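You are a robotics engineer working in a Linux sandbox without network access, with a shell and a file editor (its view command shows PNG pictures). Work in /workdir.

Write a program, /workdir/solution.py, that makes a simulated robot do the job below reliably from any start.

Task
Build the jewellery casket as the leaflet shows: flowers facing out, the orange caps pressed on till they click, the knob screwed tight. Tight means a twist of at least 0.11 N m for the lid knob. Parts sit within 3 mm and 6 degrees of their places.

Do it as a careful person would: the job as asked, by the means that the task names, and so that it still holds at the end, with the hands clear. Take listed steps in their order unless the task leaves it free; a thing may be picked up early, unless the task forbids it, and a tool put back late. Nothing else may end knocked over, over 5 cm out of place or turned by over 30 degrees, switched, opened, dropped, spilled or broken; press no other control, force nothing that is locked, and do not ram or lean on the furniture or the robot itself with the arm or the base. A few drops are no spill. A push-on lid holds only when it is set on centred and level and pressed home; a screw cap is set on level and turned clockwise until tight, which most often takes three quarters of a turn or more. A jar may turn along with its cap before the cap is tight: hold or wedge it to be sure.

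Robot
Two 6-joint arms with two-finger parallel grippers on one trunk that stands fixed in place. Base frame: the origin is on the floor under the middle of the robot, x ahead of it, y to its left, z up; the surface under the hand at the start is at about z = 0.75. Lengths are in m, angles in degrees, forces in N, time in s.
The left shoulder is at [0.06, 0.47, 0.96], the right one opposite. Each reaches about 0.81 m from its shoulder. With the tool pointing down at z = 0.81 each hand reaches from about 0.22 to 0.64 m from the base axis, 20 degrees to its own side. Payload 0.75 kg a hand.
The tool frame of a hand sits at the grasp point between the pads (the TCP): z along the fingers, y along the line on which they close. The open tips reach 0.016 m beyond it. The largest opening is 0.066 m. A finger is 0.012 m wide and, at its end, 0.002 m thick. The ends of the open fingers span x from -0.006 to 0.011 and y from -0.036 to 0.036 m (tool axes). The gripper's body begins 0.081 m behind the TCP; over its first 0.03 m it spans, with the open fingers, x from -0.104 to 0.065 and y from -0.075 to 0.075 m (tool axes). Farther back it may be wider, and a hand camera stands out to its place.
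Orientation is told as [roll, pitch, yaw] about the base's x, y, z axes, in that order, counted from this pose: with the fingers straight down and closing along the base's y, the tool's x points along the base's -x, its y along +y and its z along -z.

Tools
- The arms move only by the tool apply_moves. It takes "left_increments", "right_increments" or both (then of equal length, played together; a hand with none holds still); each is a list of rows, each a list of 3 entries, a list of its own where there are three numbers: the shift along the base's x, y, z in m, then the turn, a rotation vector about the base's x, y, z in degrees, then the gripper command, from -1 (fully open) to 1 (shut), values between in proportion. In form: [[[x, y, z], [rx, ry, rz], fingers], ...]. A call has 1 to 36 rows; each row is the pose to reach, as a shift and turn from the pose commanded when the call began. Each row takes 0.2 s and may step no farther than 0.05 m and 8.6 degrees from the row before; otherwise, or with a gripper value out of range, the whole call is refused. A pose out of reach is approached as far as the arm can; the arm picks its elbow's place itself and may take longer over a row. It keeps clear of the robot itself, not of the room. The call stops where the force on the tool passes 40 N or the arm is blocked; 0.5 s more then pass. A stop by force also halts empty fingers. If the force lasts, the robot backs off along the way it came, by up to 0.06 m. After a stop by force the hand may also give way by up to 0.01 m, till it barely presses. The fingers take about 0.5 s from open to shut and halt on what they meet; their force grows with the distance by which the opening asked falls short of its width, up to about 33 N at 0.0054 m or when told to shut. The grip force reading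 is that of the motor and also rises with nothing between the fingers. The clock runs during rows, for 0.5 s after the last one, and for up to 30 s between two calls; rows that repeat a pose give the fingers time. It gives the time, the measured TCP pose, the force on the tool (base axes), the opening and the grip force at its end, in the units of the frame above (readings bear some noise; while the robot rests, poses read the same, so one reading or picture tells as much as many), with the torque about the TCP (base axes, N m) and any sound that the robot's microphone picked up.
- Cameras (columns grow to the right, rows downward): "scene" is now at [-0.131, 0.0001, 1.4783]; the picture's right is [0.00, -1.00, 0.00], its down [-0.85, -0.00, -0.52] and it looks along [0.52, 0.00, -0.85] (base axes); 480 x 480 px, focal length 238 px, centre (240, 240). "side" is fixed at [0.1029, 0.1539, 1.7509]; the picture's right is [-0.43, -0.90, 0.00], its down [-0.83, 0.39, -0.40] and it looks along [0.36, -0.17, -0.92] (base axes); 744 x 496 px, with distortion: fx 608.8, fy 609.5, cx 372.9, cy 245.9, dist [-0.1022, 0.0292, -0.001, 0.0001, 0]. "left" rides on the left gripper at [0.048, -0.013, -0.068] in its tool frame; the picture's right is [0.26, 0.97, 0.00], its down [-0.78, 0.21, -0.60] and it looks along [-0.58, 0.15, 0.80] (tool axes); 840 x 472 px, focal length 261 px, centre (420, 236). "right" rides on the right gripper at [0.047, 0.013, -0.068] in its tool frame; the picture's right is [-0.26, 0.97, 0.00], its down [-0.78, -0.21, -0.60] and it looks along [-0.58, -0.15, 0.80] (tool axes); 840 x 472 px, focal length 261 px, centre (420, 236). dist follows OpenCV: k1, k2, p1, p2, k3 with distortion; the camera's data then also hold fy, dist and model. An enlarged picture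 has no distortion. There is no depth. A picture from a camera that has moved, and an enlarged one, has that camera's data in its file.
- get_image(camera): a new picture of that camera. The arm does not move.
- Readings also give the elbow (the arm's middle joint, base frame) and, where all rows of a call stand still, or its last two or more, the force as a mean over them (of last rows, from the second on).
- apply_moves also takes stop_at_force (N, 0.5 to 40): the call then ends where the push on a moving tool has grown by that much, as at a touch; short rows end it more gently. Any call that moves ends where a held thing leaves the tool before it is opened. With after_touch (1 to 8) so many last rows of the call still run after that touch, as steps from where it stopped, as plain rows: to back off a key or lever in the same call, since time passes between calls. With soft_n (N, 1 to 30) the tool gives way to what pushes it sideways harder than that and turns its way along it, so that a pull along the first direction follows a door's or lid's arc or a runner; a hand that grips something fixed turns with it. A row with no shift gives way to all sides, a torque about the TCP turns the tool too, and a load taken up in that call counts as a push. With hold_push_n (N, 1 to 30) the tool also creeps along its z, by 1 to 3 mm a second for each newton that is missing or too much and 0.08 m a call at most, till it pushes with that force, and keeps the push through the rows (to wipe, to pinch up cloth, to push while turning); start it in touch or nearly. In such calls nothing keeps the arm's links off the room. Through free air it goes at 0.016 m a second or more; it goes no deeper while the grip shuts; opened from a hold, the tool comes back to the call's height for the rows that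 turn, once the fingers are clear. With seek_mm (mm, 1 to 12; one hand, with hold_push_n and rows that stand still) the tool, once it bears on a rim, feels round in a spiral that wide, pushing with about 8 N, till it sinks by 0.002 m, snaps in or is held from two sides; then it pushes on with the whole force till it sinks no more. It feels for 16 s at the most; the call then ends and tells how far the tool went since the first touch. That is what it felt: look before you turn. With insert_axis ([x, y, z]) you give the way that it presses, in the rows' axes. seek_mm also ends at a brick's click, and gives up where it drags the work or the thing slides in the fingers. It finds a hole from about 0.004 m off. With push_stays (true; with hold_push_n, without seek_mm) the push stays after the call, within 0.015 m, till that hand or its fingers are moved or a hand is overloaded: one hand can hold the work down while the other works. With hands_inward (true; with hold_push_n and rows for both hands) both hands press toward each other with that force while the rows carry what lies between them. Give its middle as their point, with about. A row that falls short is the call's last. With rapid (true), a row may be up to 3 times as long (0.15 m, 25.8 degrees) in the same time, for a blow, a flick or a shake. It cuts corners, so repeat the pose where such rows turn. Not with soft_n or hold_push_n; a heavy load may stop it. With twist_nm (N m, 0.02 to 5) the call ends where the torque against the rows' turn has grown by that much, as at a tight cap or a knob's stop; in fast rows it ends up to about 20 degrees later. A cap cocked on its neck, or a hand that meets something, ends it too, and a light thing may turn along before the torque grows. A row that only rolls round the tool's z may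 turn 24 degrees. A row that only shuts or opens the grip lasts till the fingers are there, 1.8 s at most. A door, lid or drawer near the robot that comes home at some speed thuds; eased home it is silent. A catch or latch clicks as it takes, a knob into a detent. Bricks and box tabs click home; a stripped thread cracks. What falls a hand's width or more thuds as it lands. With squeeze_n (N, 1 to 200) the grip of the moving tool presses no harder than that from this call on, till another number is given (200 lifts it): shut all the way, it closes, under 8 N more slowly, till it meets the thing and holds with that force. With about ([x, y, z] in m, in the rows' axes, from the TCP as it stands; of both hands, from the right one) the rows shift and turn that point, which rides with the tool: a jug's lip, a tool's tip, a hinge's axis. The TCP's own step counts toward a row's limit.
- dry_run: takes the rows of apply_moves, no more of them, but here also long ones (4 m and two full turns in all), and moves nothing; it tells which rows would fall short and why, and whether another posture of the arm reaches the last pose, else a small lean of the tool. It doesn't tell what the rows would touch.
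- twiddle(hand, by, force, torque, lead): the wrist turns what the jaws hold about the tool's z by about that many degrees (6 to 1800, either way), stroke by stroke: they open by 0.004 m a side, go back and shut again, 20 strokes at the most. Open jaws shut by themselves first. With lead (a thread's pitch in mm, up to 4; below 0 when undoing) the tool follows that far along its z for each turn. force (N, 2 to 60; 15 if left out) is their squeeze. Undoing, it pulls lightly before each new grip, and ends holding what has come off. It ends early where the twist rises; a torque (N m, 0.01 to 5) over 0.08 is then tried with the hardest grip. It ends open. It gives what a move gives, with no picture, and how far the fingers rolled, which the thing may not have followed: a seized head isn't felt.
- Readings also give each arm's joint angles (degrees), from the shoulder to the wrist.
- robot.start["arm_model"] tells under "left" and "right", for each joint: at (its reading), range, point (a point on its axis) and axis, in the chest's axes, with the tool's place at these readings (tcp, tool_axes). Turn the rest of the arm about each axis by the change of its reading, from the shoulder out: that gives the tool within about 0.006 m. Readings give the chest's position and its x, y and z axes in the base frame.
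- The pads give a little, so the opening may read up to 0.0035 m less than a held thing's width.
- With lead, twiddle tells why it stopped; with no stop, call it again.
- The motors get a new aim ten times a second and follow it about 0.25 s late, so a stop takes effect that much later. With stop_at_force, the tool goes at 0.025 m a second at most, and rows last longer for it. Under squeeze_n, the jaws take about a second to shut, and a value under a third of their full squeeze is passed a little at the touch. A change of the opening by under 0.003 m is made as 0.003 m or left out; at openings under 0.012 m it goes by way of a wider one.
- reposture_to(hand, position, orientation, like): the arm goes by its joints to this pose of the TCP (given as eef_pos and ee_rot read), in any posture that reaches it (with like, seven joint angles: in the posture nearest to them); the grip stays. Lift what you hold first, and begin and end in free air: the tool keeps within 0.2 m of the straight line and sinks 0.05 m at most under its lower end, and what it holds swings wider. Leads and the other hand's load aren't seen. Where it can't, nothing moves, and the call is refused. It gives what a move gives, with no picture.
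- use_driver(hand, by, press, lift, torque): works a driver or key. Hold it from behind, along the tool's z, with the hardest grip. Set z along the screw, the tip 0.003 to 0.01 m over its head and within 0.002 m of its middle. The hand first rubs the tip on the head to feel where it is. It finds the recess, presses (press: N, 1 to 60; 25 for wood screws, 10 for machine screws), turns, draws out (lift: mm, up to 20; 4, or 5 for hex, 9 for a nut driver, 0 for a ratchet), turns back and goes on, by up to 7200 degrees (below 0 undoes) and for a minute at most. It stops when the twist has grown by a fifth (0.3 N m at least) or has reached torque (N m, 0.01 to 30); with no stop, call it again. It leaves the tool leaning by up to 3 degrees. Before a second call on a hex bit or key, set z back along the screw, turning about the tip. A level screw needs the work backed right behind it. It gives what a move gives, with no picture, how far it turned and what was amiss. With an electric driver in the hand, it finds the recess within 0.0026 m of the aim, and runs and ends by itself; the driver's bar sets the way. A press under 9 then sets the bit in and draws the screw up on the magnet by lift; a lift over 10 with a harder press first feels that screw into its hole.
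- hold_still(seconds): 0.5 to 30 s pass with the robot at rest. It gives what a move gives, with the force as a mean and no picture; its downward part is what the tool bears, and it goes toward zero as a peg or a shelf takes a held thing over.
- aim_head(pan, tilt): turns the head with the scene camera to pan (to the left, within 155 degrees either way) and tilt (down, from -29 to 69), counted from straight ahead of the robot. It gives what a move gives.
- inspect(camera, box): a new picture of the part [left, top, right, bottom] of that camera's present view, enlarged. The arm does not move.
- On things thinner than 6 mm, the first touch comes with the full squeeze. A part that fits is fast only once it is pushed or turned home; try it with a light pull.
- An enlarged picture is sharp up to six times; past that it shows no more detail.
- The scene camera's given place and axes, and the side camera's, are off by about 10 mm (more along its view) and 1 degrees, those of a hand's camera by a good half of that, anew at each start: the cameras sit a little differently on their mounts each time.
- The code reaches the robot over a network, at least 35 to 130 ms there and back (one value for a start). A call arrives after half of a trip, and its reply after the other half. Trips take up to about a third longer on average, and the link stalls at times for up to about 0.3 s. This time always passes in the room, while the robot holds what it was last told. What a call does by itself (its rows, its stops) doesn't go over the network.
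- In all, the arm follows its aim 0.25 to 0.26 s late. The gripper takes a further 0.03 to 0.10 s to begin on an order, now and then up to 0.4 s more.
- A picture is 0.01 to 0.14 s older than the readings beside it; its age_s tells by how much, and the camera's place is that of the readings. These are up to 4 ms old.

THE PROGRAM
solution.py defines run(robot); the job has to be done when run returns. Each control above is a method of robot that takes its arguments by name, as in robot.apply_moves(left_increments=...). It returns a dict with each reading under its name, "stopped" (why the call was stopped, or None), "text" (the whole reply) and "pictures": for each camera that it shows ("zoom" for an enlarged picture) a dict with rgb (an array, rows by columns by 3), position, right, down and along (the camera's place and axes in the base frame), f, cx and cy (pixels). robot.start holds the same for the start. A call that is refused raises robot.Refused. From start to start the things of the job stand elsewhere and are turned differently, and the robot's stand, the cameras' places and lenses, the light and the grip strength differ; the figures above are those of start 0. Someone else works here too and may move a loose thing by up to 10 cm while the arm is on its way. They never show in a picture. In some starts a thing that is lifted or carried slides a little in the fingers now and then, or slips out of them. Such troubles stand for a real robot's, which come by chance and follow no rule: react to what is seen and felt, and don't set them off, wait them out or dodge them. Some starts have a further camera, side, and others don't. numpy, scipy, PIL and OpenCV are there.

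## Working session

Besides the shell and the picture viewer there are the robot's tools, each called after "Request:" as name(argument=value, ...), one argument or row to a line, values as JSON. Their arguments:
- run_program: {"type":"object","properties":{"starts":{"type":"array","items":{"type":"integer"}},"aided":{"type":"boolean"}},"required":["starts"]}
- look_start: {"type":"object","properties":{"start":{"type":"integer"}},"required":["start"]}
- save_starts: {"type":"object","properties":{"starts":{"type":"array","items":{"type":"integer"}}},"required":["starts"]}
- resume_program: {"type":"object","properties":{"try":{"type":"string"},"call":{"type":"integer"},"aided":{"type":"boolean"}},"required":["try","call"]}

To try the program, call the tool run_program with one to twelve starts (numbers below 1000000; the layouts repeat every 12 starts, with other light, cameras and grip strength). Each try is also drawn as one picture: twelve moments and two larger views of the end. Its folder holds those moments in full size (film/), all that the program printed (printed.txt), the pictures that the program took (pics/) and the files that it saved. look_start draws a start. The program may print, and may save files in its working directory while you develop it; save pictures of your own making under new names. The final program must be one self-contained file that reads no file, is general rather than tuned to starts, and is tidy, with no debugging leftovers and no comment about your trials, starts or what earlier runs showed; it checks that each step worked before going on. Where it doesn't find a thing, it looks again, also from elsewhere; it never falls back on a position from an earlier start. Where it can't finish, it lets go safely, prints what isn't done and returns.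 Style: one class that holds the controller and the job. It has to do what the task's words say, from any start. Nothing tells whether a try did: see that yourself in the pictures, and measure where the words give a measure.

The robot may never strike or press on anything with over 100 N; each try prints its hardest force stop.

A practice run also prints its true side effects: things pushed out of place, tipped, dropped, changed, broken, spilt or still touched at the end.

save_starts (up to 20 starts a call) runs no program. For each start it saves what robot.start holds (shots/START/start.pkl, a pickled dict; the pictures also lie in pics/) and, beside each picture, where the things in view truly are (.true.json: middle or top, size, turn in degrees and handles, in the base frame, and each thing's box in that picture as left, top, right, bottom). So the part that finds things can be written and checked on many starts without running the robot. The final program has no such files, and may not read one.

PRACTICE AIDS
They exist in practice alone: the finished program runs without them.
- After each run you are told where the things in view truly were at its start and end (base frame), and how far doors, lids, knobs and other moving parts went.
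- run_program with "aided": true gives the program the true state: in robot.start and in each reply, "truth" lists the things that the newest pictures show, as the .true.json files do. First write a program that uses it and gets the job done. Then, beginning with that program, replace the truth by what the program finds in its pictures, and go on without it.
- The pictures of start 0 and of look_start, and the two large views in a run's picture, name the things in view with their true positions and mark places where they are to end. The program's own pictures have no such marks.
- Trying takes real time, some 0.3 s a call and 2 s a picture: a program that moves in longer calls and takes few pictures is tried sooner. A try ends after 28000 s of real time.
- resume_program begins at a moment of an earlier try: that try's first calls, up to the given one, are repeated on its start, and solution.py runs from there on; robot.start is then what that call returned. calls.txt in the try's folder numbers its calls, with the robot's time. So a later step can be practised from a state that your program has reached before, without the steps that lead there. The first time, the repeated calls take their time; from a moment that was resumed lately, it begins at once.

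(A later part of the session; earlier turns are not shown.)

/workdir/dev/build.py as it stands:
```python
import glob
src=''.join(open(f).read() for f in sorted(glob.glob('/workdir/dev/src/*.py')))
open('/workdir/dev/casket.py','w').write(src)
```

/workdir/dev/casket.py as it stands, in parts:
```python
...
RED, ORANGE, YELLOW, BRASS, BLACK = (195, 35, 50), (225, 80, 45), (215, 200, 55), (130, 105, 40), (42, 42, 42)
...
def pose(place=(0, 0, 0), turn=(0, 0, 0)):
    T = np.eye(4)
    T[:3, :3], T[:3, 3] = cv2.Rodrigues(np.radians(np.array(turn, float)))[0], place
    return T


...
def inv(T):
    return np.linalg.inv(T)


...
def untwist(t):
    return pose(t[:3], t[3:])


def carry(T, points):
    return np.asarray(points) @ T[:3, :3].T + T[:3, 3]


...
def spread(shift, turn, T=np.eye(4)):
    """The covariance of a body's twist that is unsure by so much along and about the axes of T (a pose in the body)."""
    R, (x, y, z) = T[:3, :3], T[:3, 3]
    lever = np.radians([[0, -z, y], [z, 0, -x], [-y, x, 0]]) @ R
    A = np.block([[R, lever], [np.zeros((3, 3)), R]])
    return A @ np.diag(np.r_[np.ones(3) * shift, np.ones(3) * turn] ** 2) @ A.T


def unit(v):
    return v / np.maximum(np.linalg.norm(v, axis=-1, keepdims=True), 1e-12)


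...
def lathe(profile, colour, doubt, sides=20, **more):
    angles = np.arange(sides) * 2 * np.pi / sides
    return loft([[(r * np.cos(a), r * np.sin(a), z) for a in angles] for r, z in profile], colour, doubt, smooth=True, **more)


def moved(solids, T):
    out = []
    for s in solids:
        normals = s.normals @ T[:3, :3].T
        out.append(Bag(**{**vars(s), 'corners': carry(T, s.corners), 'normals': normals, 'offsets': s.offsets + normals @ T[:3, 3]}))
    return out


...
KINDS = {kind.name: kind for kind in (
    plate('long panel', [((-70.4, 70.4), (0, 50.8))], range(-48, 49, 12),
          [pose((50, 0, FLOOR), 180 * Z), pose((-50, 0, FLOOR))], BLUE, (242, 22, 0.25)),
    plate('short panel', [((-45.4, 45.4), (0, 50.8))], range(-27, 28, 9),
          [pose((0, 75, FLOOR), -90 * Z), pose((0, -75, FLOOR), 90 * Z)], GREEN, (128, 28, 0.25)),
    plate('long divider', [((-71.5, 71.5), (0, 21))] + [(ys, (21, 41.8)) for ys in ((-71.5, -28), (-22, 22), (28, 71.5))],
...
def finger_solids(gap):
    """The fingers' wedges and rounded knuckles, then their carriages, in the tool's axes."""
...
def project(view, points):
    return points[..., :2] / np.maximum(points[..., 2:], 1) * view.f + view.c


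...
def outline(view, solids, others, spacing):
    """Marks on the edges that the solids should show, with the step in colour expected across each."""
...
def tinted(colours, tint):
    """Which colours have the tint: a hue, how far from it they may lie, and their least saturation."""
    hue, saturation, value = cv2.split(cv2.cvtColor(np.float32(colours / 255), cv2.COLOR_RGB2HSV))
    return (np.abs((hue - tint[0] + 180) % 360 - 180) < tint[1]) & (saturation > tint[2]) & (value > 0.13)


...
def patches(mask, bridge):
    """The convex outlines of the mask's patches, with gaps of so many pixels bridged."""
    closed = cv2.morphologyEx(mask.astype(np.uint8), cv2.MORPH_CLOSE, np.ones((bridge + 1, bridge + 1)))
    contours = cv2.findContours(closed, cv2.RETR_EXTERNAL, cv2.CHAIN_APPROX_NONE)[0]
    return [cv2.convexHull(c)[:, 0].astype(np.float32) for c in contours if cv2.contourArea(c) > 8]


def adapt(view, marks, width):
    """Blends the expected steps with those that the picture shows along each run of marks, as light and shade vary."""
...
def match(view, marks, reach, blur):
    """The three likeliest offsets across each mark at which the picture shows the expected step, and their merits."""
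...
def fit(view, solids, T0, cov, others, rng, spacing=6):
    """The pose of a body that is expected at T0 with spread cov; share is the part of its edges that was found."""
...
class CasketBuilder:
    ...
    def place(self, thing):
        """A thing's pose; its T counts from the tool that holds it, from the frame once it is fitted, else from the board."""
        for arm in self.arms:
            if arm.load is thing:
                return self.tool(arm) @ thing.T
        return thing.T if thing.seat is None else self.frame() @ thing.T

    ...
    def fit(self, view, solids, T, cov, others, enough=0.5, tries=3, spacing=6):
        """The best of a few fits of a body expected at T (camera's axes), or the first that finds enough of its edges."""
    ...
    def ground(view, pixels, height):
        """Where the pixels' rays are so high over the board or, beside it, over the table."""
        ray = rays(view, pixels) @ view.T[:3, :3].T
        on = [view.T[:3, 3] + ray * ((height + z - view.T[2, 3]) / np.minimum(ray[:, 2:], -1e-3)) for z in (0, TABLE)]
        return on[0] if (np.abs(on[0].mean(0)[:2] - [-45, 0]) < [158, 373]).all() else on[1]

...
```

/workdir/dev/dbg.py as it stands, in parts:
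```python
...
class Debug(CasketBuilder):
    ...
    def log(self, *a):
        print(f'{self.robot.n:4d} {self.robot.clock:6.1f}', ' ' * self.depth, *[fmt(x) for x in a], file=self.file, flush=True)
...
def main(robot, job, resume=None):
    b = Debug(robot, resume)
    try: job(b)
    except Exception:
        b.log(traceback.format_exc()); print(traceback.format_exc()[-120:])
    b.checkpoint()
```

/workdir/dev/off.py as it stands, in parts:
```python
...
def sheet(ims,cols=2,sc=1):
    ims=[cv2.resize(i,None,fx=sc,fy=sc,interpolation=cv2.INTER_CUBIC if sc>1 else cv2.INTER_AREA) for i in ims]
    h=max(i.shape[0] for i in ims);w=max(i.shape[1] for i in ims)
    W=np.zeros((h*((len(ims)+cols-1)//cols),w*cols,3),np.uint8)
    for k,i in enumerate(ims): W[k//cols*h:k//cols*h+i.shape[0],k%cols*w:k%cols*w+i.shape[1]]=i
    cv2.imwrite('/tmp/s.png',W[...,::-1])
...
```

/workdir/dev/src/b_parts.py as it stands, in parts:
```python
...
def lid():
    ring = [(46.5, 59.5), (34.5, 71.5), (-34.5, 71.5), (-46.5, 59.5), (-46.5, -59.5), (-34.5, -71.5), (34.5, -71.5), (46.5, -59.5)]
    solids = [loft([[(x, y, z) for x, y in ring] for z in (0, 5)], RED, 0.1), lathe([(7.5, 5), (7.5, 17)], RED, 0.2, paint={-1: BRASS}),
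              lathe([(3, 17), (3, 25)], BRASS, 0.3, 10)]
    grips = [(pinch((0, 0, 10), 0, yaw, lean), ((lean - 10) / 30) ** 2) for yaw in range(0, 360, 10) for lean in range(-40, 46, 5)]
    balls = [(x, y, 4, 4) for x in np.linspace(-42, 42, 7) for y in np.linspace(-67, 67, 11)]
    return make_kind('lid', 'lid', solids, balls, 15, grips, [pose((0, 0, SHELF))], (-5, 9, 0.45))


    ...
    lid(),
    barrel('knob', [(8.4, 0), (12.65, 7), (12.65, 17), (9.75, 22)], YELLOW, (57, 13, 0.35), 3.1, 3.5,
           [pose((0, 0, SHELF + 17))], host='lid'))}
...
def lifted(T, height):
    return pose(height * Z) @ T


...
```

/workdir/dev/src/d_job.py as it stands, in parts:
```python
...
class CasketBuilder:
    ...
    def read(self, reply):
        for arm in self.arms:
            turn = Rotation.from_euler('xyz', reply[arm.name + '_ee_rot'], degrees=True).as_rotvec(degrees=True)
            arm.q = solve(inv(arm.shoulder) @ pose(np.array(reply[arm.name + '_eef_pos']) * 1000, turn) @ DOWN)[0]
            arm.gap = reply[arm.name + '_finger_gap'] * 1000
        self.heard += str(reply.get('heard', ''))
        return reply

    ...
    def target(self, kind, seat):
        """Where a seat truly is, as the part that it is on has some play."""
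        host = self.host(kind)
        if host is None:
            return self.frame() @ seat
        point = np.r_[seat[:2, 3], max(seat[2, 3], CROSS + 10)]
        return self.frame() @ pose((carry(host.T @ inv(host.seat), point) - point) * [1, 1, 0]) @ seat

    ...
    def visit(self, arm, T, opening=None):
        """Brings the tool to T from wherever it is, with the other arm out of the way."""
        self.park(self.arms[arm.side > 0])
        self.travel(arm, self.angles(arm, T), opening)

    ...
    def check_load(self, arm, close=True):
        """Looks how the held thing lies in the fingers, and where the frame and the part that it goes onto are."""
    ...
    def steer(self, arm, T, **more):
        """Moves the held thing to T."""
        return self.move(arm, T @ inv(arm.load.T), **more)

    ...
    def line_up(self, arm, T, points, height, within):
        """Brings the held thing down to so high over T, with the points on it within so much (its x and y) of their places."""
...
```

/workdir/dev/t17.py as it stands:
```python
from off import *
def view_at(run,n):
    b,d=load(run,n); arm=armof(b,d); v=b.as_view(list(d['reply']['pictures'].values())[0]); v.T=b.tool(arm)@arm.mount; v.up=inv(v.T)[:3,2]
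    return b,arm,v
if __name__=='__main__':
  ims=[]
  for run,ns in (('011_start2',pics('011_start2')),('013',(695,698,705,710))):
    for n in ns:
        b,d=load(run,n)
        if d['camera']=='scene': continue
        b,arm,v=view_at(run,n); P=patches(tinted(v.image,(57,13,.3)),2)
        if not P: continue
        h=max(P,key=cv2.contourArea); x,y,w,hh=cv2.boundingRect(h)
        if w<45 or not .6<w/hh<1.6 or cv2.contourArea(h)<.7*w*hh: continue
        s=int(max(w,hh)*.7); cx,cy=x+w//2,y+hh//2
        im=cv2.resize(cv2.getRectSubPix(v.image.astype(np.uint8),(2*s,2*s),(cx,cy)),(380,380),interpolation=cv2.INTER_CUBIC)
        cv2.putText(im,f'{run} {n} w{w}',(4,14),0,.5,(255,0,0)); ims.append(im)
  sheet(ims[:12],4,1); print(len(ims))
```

View /tmp/s.png

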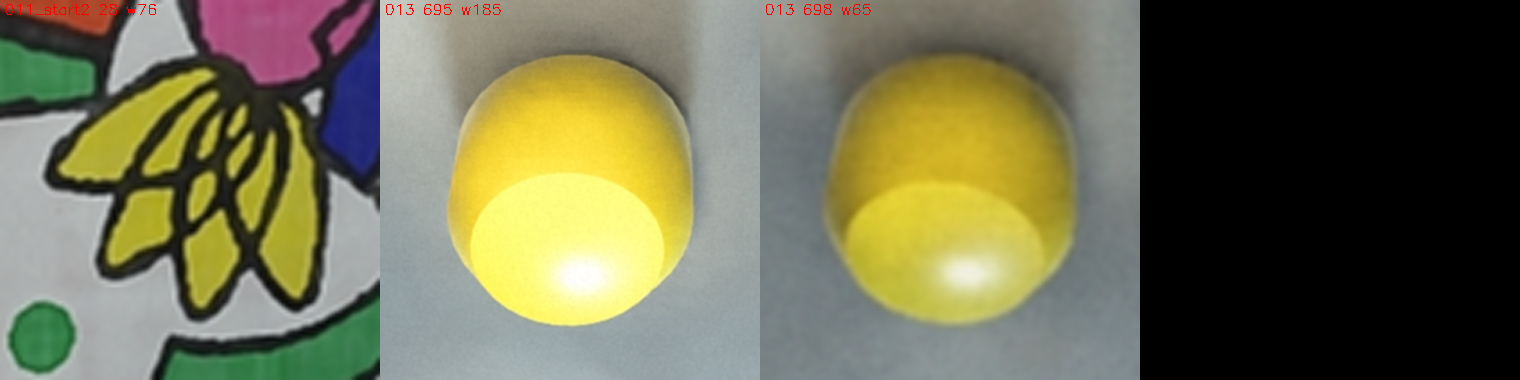

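```bash
cd /workdir/dev; cat > t23.py <<'EOF'
from t17 import *
from scipy.optimize import least_squares
import casket
ring=np.array([(np.cos(a),np.sin(a),0) for a in np.arange(96)*np.pi/48])
def dist(uv,pts):
    h=cv2.convexHull(uv.astype(np.float32),returnPoints=False)[:,0]; P=uv[h]; e=unit(np.roll(P,-1,0)-P); n=e[:,::-1]*[1,-1]; n*=np.sign(((P-P.mean(0))*n).sum(1))[:,None]
    return (pts@n.T-(P*n).sum(1)).max(1)
def edges(v,T,others,reach):
    m=outline(v,moved(KINDS['knob'].solids,T),others,3); adapt(v,m,reach*.8)
    o,mer=match(v,m,reach,1.3); keep=mer[:,0]>.5
    uv=(project(v,m.points)+m.normals*o[:,:1])[keep]; top=(carry(inv(T),m.points)[:,2]>21.5)[keep]
    return uv,top
C=[]
for run,n,held in (('013',695,0),('013',698,0),('018',710,1),('018',714,1),('018',709,1)):
    b,arm,v=view_at(run,n); knob=[t for t in b.things if t.kind.name=='knob'][0]
    fing=moved(finger_solids(arm.gap),inv(arm.mount)); T=inv(v.T)@b.place(knob)
    if not held:
        h=max(patches(tinted(v.image,(57,13,.3)),2),key=cv2.contourArea); c=b.ground(v,h,11).mean(0); T=inv(v.T)@pose((c[0],c[1],0))
    for _ in range(2): T=b.fit(v,knob.kind.solids,T,spread((2,2,.3),(.3,.3,.01)),fing,.9,3,3).T
    uv,top=edges(v,T,fing,2.2*v.f/T[2,3]); C.append((v,T,uv,top,held))
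def model(p,N): 
    return np.c_[p[:N],np.r_[0,p[N:2*N-2],p[2*N-2]]]
for N,p0 in ((4,[8.4,12.65,12.65,9.75,7,17,22]),(5,[7.5,11,12.9,12.6,9.75,3,9,17,22])):
    K=len(p0)
    def res(p,show=False):
        pr=model(p,N); out=[(pr[-1,1]-22)*np.array([float(sys.argv[1])])]; ims=[]
        for k,(v,T,uv,top,held) in enumerate(C):
            d=p[K+5*k:K+5*k+5]; P=T@untwist(np.r_[d,0]); pts=[project(v,carry(P,ring*r+[0,0,z])) for r,z in pr]
            e=np.r_[dist(np.vstack(pts),uv[~top]),dist(pts[-1],uv[top])]*T[2,3]/v.f/.1
            out+=[e/np.sqrt(len(e)/20),d/([2,2,1,2,2] if held else [3,3,.4,.3,.3])]
            if show:
                s=4*66/(26*v.f/T[2,3]); c=project(v,carry(P,[0,0,11.])); M=np.array([[s,0,200-s*c[0]],[0,s,200-s*c[1]]]); im=cv2.warpAffine(v.image.astype(np.uint8),M,(400,400),flags=cv2.INTER_CUBIC)
                for q in (np.vstack(pts),pts[-1]): cv2.polylines(im,[np.int32(cv2.convexHull(np.float32(q*s+M[:,2]))*16)],True,(0,0,255),1,cv2.LINE_AA,4)
                for q in uv: cv2.circle(im,tuple(np.int32(q*s+M[:,2])),1,(255,0,0),-1)
                ims.append(im); print(d,np.median(np.abs(e))*.1)
        return ims if show else np.concatenate(out)
    r=least_squares(res,np.r_[p0,np.zeros(5*len(C))],loss='cauchy',f_scale=.7,x_scale=1,diff_step=None,jac=lambda p:np.array([(res(p+e)-res(p-e))/.04 for e in np.eye(len(p))*.02]).T)
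    print(N,model(r.x,N).round(2).tolist(),r.cost); ims=res(r.x,True)
    if N==4: keep=ims
sheet(keep[:3]+ims[:3],3,1)
EOF
python3 t23.py 20
```

```text
4 [[6.4, 0.0], [12.5, 7.2], [12.63, 16.95], [9.78, 22.0]] 40.54359921426263
[-0.14  0.19  0.07  0.32  0.09] 0.026725113373781074
[ 1.2  -1.11 -1.27 -0.1  -1.08] 0.06686027143701072
[ 0.13  0.04 -0.13  0.51 -0.04] 0.03625325011237346
[ 0.16 -0.08 -0.15  0.28  0.  ] 0.03579078071401635
[ 0.47 -0.19 -0.34  0.49 -0.45] 0.049878209140255494
5 [[7.56, 0.0], [12.7, 7.23], [12.54, 5.94], [12.74, 16.01], [9.89, 21.02]] 40.25142690455111
[ 0.41 -0.38  0.07  0.4   0.13] 0.027877841186406124
[ 1.68 -1.72 -1.06 -0.09 -1.03] 0.06557926406284911
[ 0.63 -0.56  0.34  0.55 -0.01] 0.034079197119655895
[ 0.68 -0.7   0.31  0.3   0.  ] 0.03096542022648574
[ 0.94 -0.78  0.12  0.55 -0.39] 0.03944326977392
```

View /tmp/s.png

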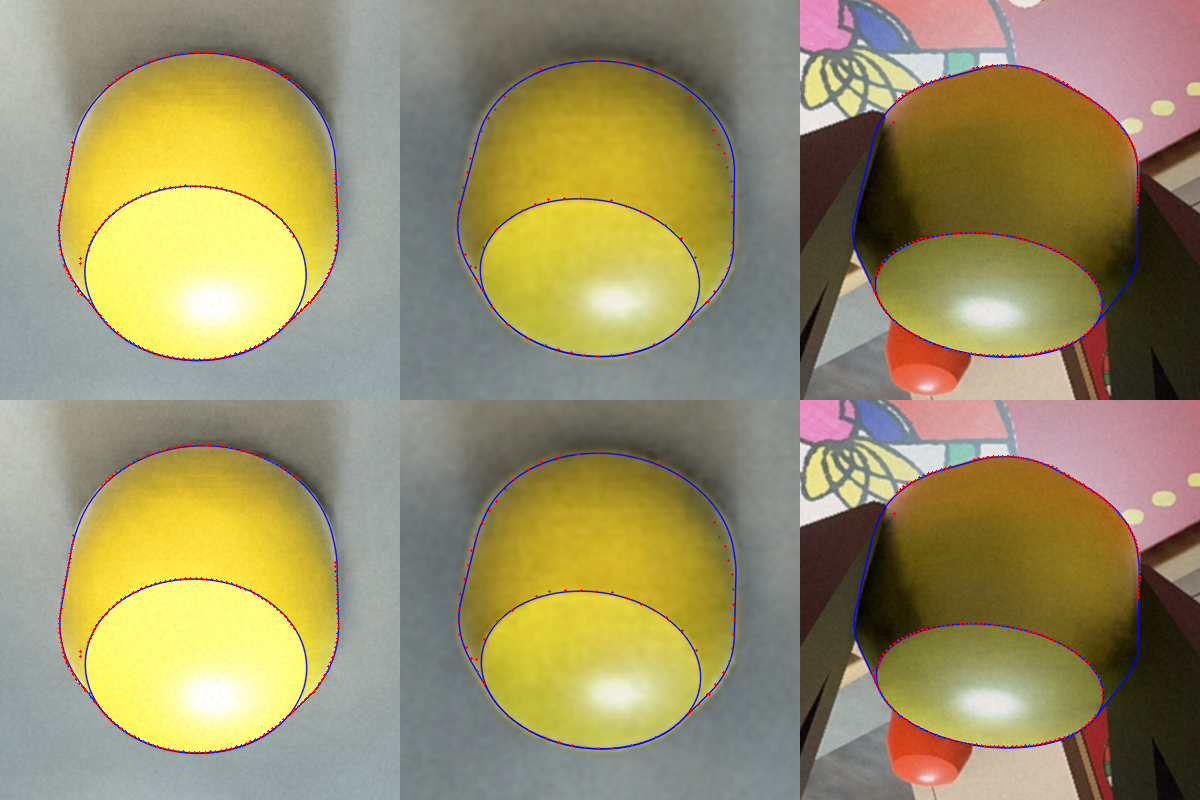

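```bash
cd /workdir/dev; sed -i 's/\[(8.4, 0), (12.65, 7), (12.65, 17), (9.75, 22)\]/[(6.5, 0), (12.65, 7.2), (12.65, 17), (9.8, 22)]/' src/b_parts.py; python3 build.py; cat > t24.py <<'EOF'
from t17 import *
ring=np.array([(np.cos(a),np.sin(a),0) for a in np.arange(96)*np.pi/48])
ims=[]
for run,n in (('018',710),('018',714),('018',725),('011_start2',29),('011_start2',36),('011_start2',43)):
    b,arm,v=view_at(run,n); lid=[t for t in b.things if t.kind.name=='lid'][0]; P=inv(v.T)@b.place(lid)
    if run!='018':
        for _ in range(2): P=b.fit(v,lid.kind.solids,P,spread((2,2,.3),(.3,.3,.3)),[],.9,3,3).T
    c=project(v,carry(P,[0,0,16.])); s=300/(22*v.f/carry(P,[0,0,16.])[2]); M=np.array([[s,0,200-s*c[0]],[0,s,200-s*c[1]]]); im=cv2.warpAffine(v.image.astype(np.uint8),M,(400,400),flags=cv2.INTER_CUBIC)
    for r,z in ((7.5,5),(7.5,17),(3,17),(3,25)):
        q=project(v,carry(P,ring*r+[0,0,z])); cv2.polylines(im,[np.int32((q*s+M[:,2])*16)],True,(0,255,255),1,cv2.LINE_AA,4)
    ims.append(im)
sheet(ims,3,1)
EOF
python3 t24.py
```

```text
Traceback (most recent call last):
  File "/workdir/dev/t24.py", line 5, in <module>
    b,arm,v=view_at(run,n); lid=[t for t in b.things if t.kind.name=='lid'][0]; P=inv(v.T)@b.place(lid)
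                                ~~~~~~~~~~~~~~~~~~~~~~~~~~~~~~~~~~~~~~~~~~~^^^
IndexError: list index out of range
```

View /tmp/s.png

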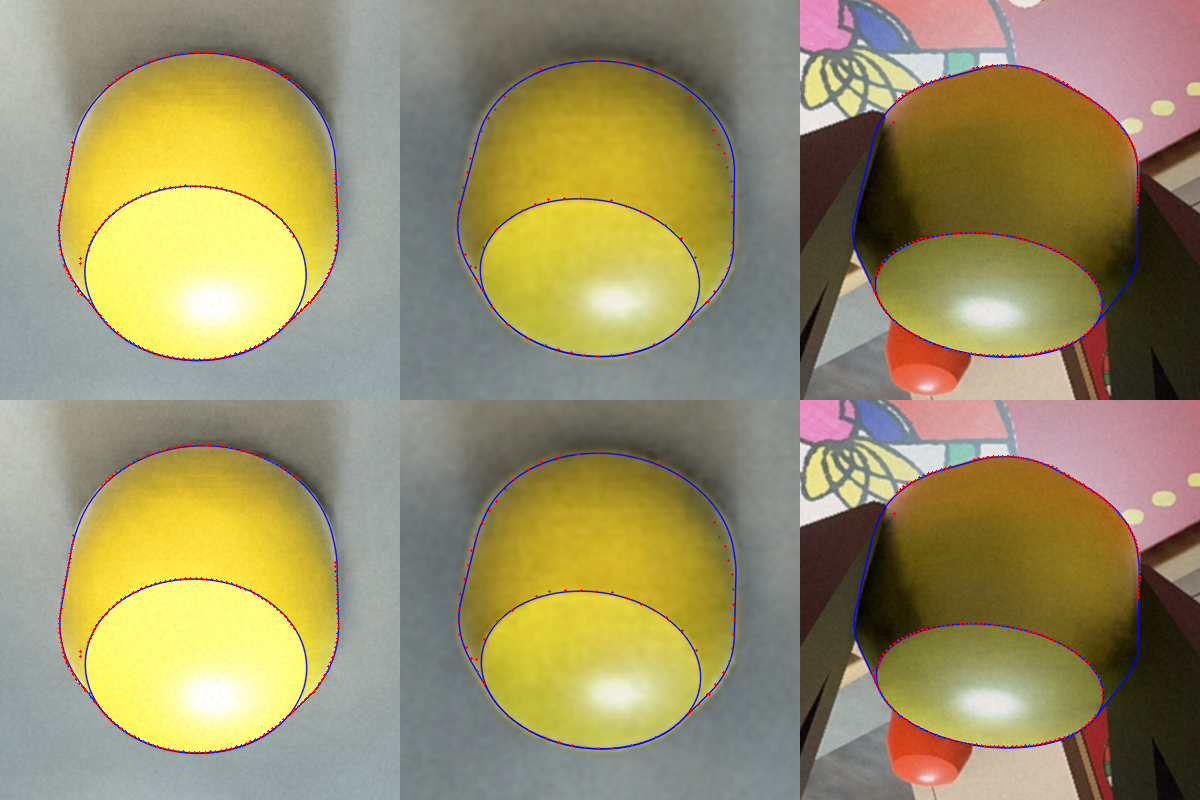

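```bash
cd /workdir/dev; sed -i "s/,('011_start2',29),('011_start2',36),('011_start2',43))/)/" t24.py; python3 t24.py
```

```text
(no output)
```

View /tmp/s.png

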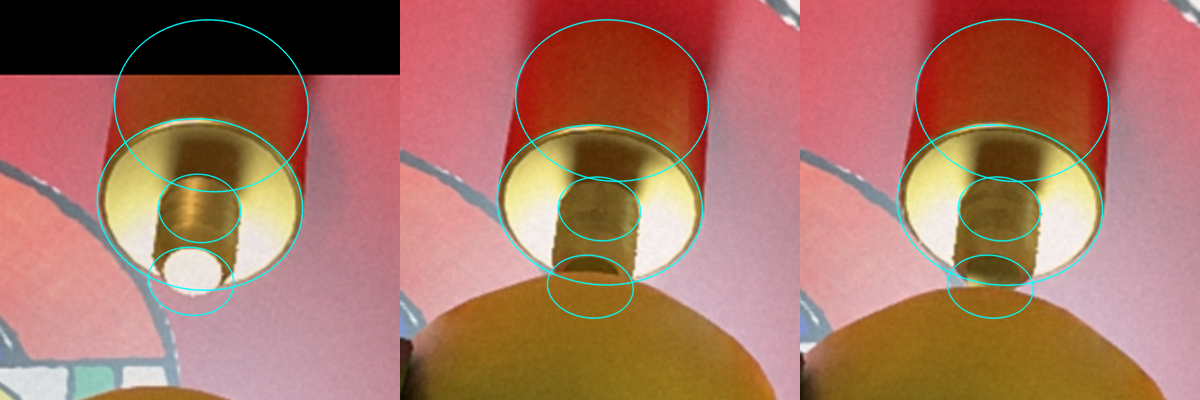

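```bash
cd /workdir/dev; python3 - <<'EOF'
s=open('src/b_parts.py').read()
s=s.replace("lathe([(3, 17), (3, 25)], BRASS, 0.3, 10)]","lathe([(3, 17), (3, 23.2), (2.1, 24)], BRASS, 0.3, 10)]")
open('src/b_parts.py','w').write(s)
EOF
python3 build.py
cat > ../solution.py <<'EOF'
import sys
sys.path.insert(0,'/workdir/dev')
from dbg import *
def job(b):
    arm=b.arms[0]; thing=arm.load; seat=pose((0,0,69)); kind=thing.kind
    b.visit(arm, lifted(b.target(kind, seat), 26) @ inv(thing.T)); b.check_load(arm)
    for k,(dx,dy) in enumerate([(0,0),(0,0),(.8,0),(0,.8),(-.8,0),(0,-.8),(.8,.8),(-.8,.8),(-.8,-.8),(.8,-.8),(0,0),(1.5,0),(0,1.5),(-1.5,0),(0,-1.5),(0,0)]):
        b.steer(arm, lifted(b.target(kind, seat), 13), speed=5)
        if k%2==0: b.check_load(arm)
        T0=b.target(kind,seat); T=pose((dx,dy,0))@T0
        b.line_up(arm, lifted(T, 7), [np.zeros(3)], 1.5, 0.7)
        rec=[b.place(thing)[:3,3]-T0[:3,3]]
        for h in (6.5,4.5,3):
            b.steer(arm, lifted(T, h), speed=2.5, free=False); rec.append(b.place(thing)[:3,3]-T0[:3,3])
        b.log('NOTE',dx,dy,'T',T0[:2,3],*[np.round(r,1) for r in rec])
    b.steer(arm, lifted(b.target(kind, seat), 13), speed=5); b.check_load(arm)
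def run(robot): main(robot, job, ('013_start5',706))
EOF
```

```text
(no output)
```

Request:
resume_program(
  try="013_start5",
  call=706,
  aided=true,
)

```text
start 5: the program ran to its end; ended at 1124 s after 150 calls; force stops 0; side effects: casket lid is still touched; casket knob is still touched; picture: runs/019_start5/film.png
truly, at the start (base frame, m): long painted panel middle [0.506, 0.325, 0.783], turned -90.0 degrees; long painted panel middle [0.451, 0.325, 0.783], turned -90.0 degrees; short painted panel middle [0.506, -0.075, 0.783], turned -90.0 degrees; short painted panel middle [0.446, -0.075, 0.783], turned -90.0 degrees; long divider middle [0.396, 0.325, 0.779], turned -90.0 degrees; short divider middle [0.506, -0.2, 0.779], turned -90.0 degrees; short divider middle [0.446, -0.2, 0.779], turned -90.0 degrees; painted lid middle [0.308, 0.304, 0.78], turned -105.0 degrees; corner cap middle [0.301, -0.224, 0.767], turned 123.0 degrees; corner cap middle [0.398, -0.124, 0.767], turned 71.0 degrees; corner cap middle [0.334, 0.013, 0.767], turned -95.0 degrees; corner cap middle [0.357, -0.025, 0.767], turned 34.0 degrees; lid knob middle [0.348, -0.088, 0.769], turned -174.0 degrees; grey project board middle [0.391, 0.1, 0.759], turned -90.0 degrees; casket frame middle [0.436, 0.1, 0.792], turned -90.0 degrees; casket leaflet middle [0.64, 0.13, 0.874], turned -90.0 degrees
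truly, at the end (base frame, m): long painted panel middle [0.488, 0.099, 0.793], turned 90.0 degrees; long painted panel middle [0.387, 0.099, 0.793], turned -90.0 degrees; short painted panel middle [0.438, 0.024, 0.793], turned 0.0 degrees; short painted panel middle [0.438, 0.174, 0.793], turned -180.0 degrees; short divider middle [0.438, 0.125, 0.789], turned 0.0 degrees; short divider middle [0.438, 0.075, 0.789], turned 0.0 degrees; painted lid middle [0.442, 0.099, 0.833], turned -89.0 degrees; corner cap middle [0.388, 0.174, 0.829], turned -34.0 degrees; corner cap middle [0.488, 0.174, 0.829], turned 2.0 degrees; corner cap middle [0.488, 0.024, 0.829], turned 82.0 degrees; corner cap middle [0.388, 0.024, 0.829], turned 38.0 degrees; lid knob middle [0.44, 0.099, 0.853], turned -172.0 degrees; casket frame middle [0.438, 0.099, 0.792], turned -90.0 degrees; grey project board middle [0.392, 0.1, 0.759], turned -90.0 degrees; casket leaflet middle [0.64, 0.13, 0.874], turned -90.0 degrees; polishing cloth middle [0.371, -0.555, 0.768], its own corners [[0.303, -0.48, 0.755], [0.285, -0.563, 0.756], [0.452, -0.577, 0.751], [0.412, -0.457, 0.751]], 24% lying open
```

```bash
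cd /workdir/dev; grep "NOTE\|Error\|Setback" ../runs/019_start5/log.txt | cut -c1-200
```

```text
 718  983.4  NOTE 0 0 T [-0.14  0.97] [0.5 0.4 9.7] [-0.5  1.   6.2] [-0.4  0.5  4.2] [ 0.1 -0.3  3.7]
 723  988.8  NOTE 0 0 T [-0.14  0.97] [-0.7  0.4  7.4] [-0.2  0.4  7.3] [-0.   1.1  4. ] [-0.   0.8  3.9]
 735 1000.1  NOTE 0.80 0 T [0.9 1. ] [-0.7 -0.4  6.9] [-0.8 -0.2  6.8] [-0.7 -0.3  4.8] [-0.1 -1.   3.6]
 740 1005.3  NOTE 0 0.80 T [0.9 1. ] [ 0.1  0.6 10.6] [-1.5  1.   5.3] [-0.5  0.8  3.6] [-0.2 -0.3  3.5]
 752 1017.3  NOTE -0.80 0 T [1.01 0.9 ] [ 0.1 -0.6 10.9] [ 0.4 -0.6 10.6] [ 0.1 -0.4  9.4] [-0.3 -0.3  8.3]
 758 1023.8  NOTE 0 -0.80 T [1.01 0.9 ] [ 0.7 -0.9  9.3] [ 0.4 -0.8  7.7] [ 0.4 -1.   7.7] [ 0.5 -1.1  7.8]
 770 1035.9  NOTE 0.80 0.80 T [1.07 0.87] [ 0.6 -0.3 10.3] [ 0.6 -0.4  9.7] [ 0.6 -0.5  9.2] [-0.7 -0.4  7. ]
 779 1046.0  NOTE -0.80 0.80 T [1.07 0.87] [-0.  -0.1  9.7] [-0.   0.   9.4] [ 0.1 -0.5  8.8] [-0.6 -0.5  7.2]
 791 1057.9  NOTE -0.80 -0.80 T [1.32 0.88] [ 0.2 -0.4 10.5] [-0.6 -0.3  8.4] [-0.8 -0.3  7.1] [-0.9 -0.3  7. ]
 797 1064.9  NOTE 0.80 -0.80 T [1.32 0.88] [ 0.5 -0.4  9.6] [ 0.3 -0.2  8.7] [ 0.3 -0.4  8.2] [ 0.2 -0.9  6.9]
 809 1077.8  NOTE 0 0 T [1.33 0.85] [ 1.3 -1.6 12.1] [ 1.4 -1.7 11.8] [ 2.  -2.1 11.2] [-0.3 -0.9  4.7]
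 817 1085.9  NOTE 1.50 0 T [1.33 0.85] [0.9 0.  8.7] [-0.2 -0.2  3.9] [-0.2 -0.2  4.1] [ 0.1 -0.4  3.6]
 828 1096.4  NOTE 0 1.50 T [1.42 0.93] [-0.9  1.5  8.4] [-1.7  1.3  6.1] [-1.4  0.9  5.8] [-0.8  0.4  4.9]
 835 1103.5  NOTE -1.50 0 T [1.42 0.93] [-2.2  0.2  8.6] [-1.4  0.4  5.2] [-1.5  0.2  5.4] [-1.2 -0.2  4.8]
 846 1114.4  NOTE 0 -1.50 T [1.32 1.07] [ 0.1 -0.5  9.6] [-0.5 -0.8  7.6] [-0.2 -1.1  7.6] [-0.4 -1.2  7.3]
 852 1121.0  NOTE 0 0 T [1.32 1.07] [-0.6  0.2  7.8] [-0.1 -0.2  7.6] [-0.1 -0.3  7.3] [-0.2 -0.6  7. ]
```

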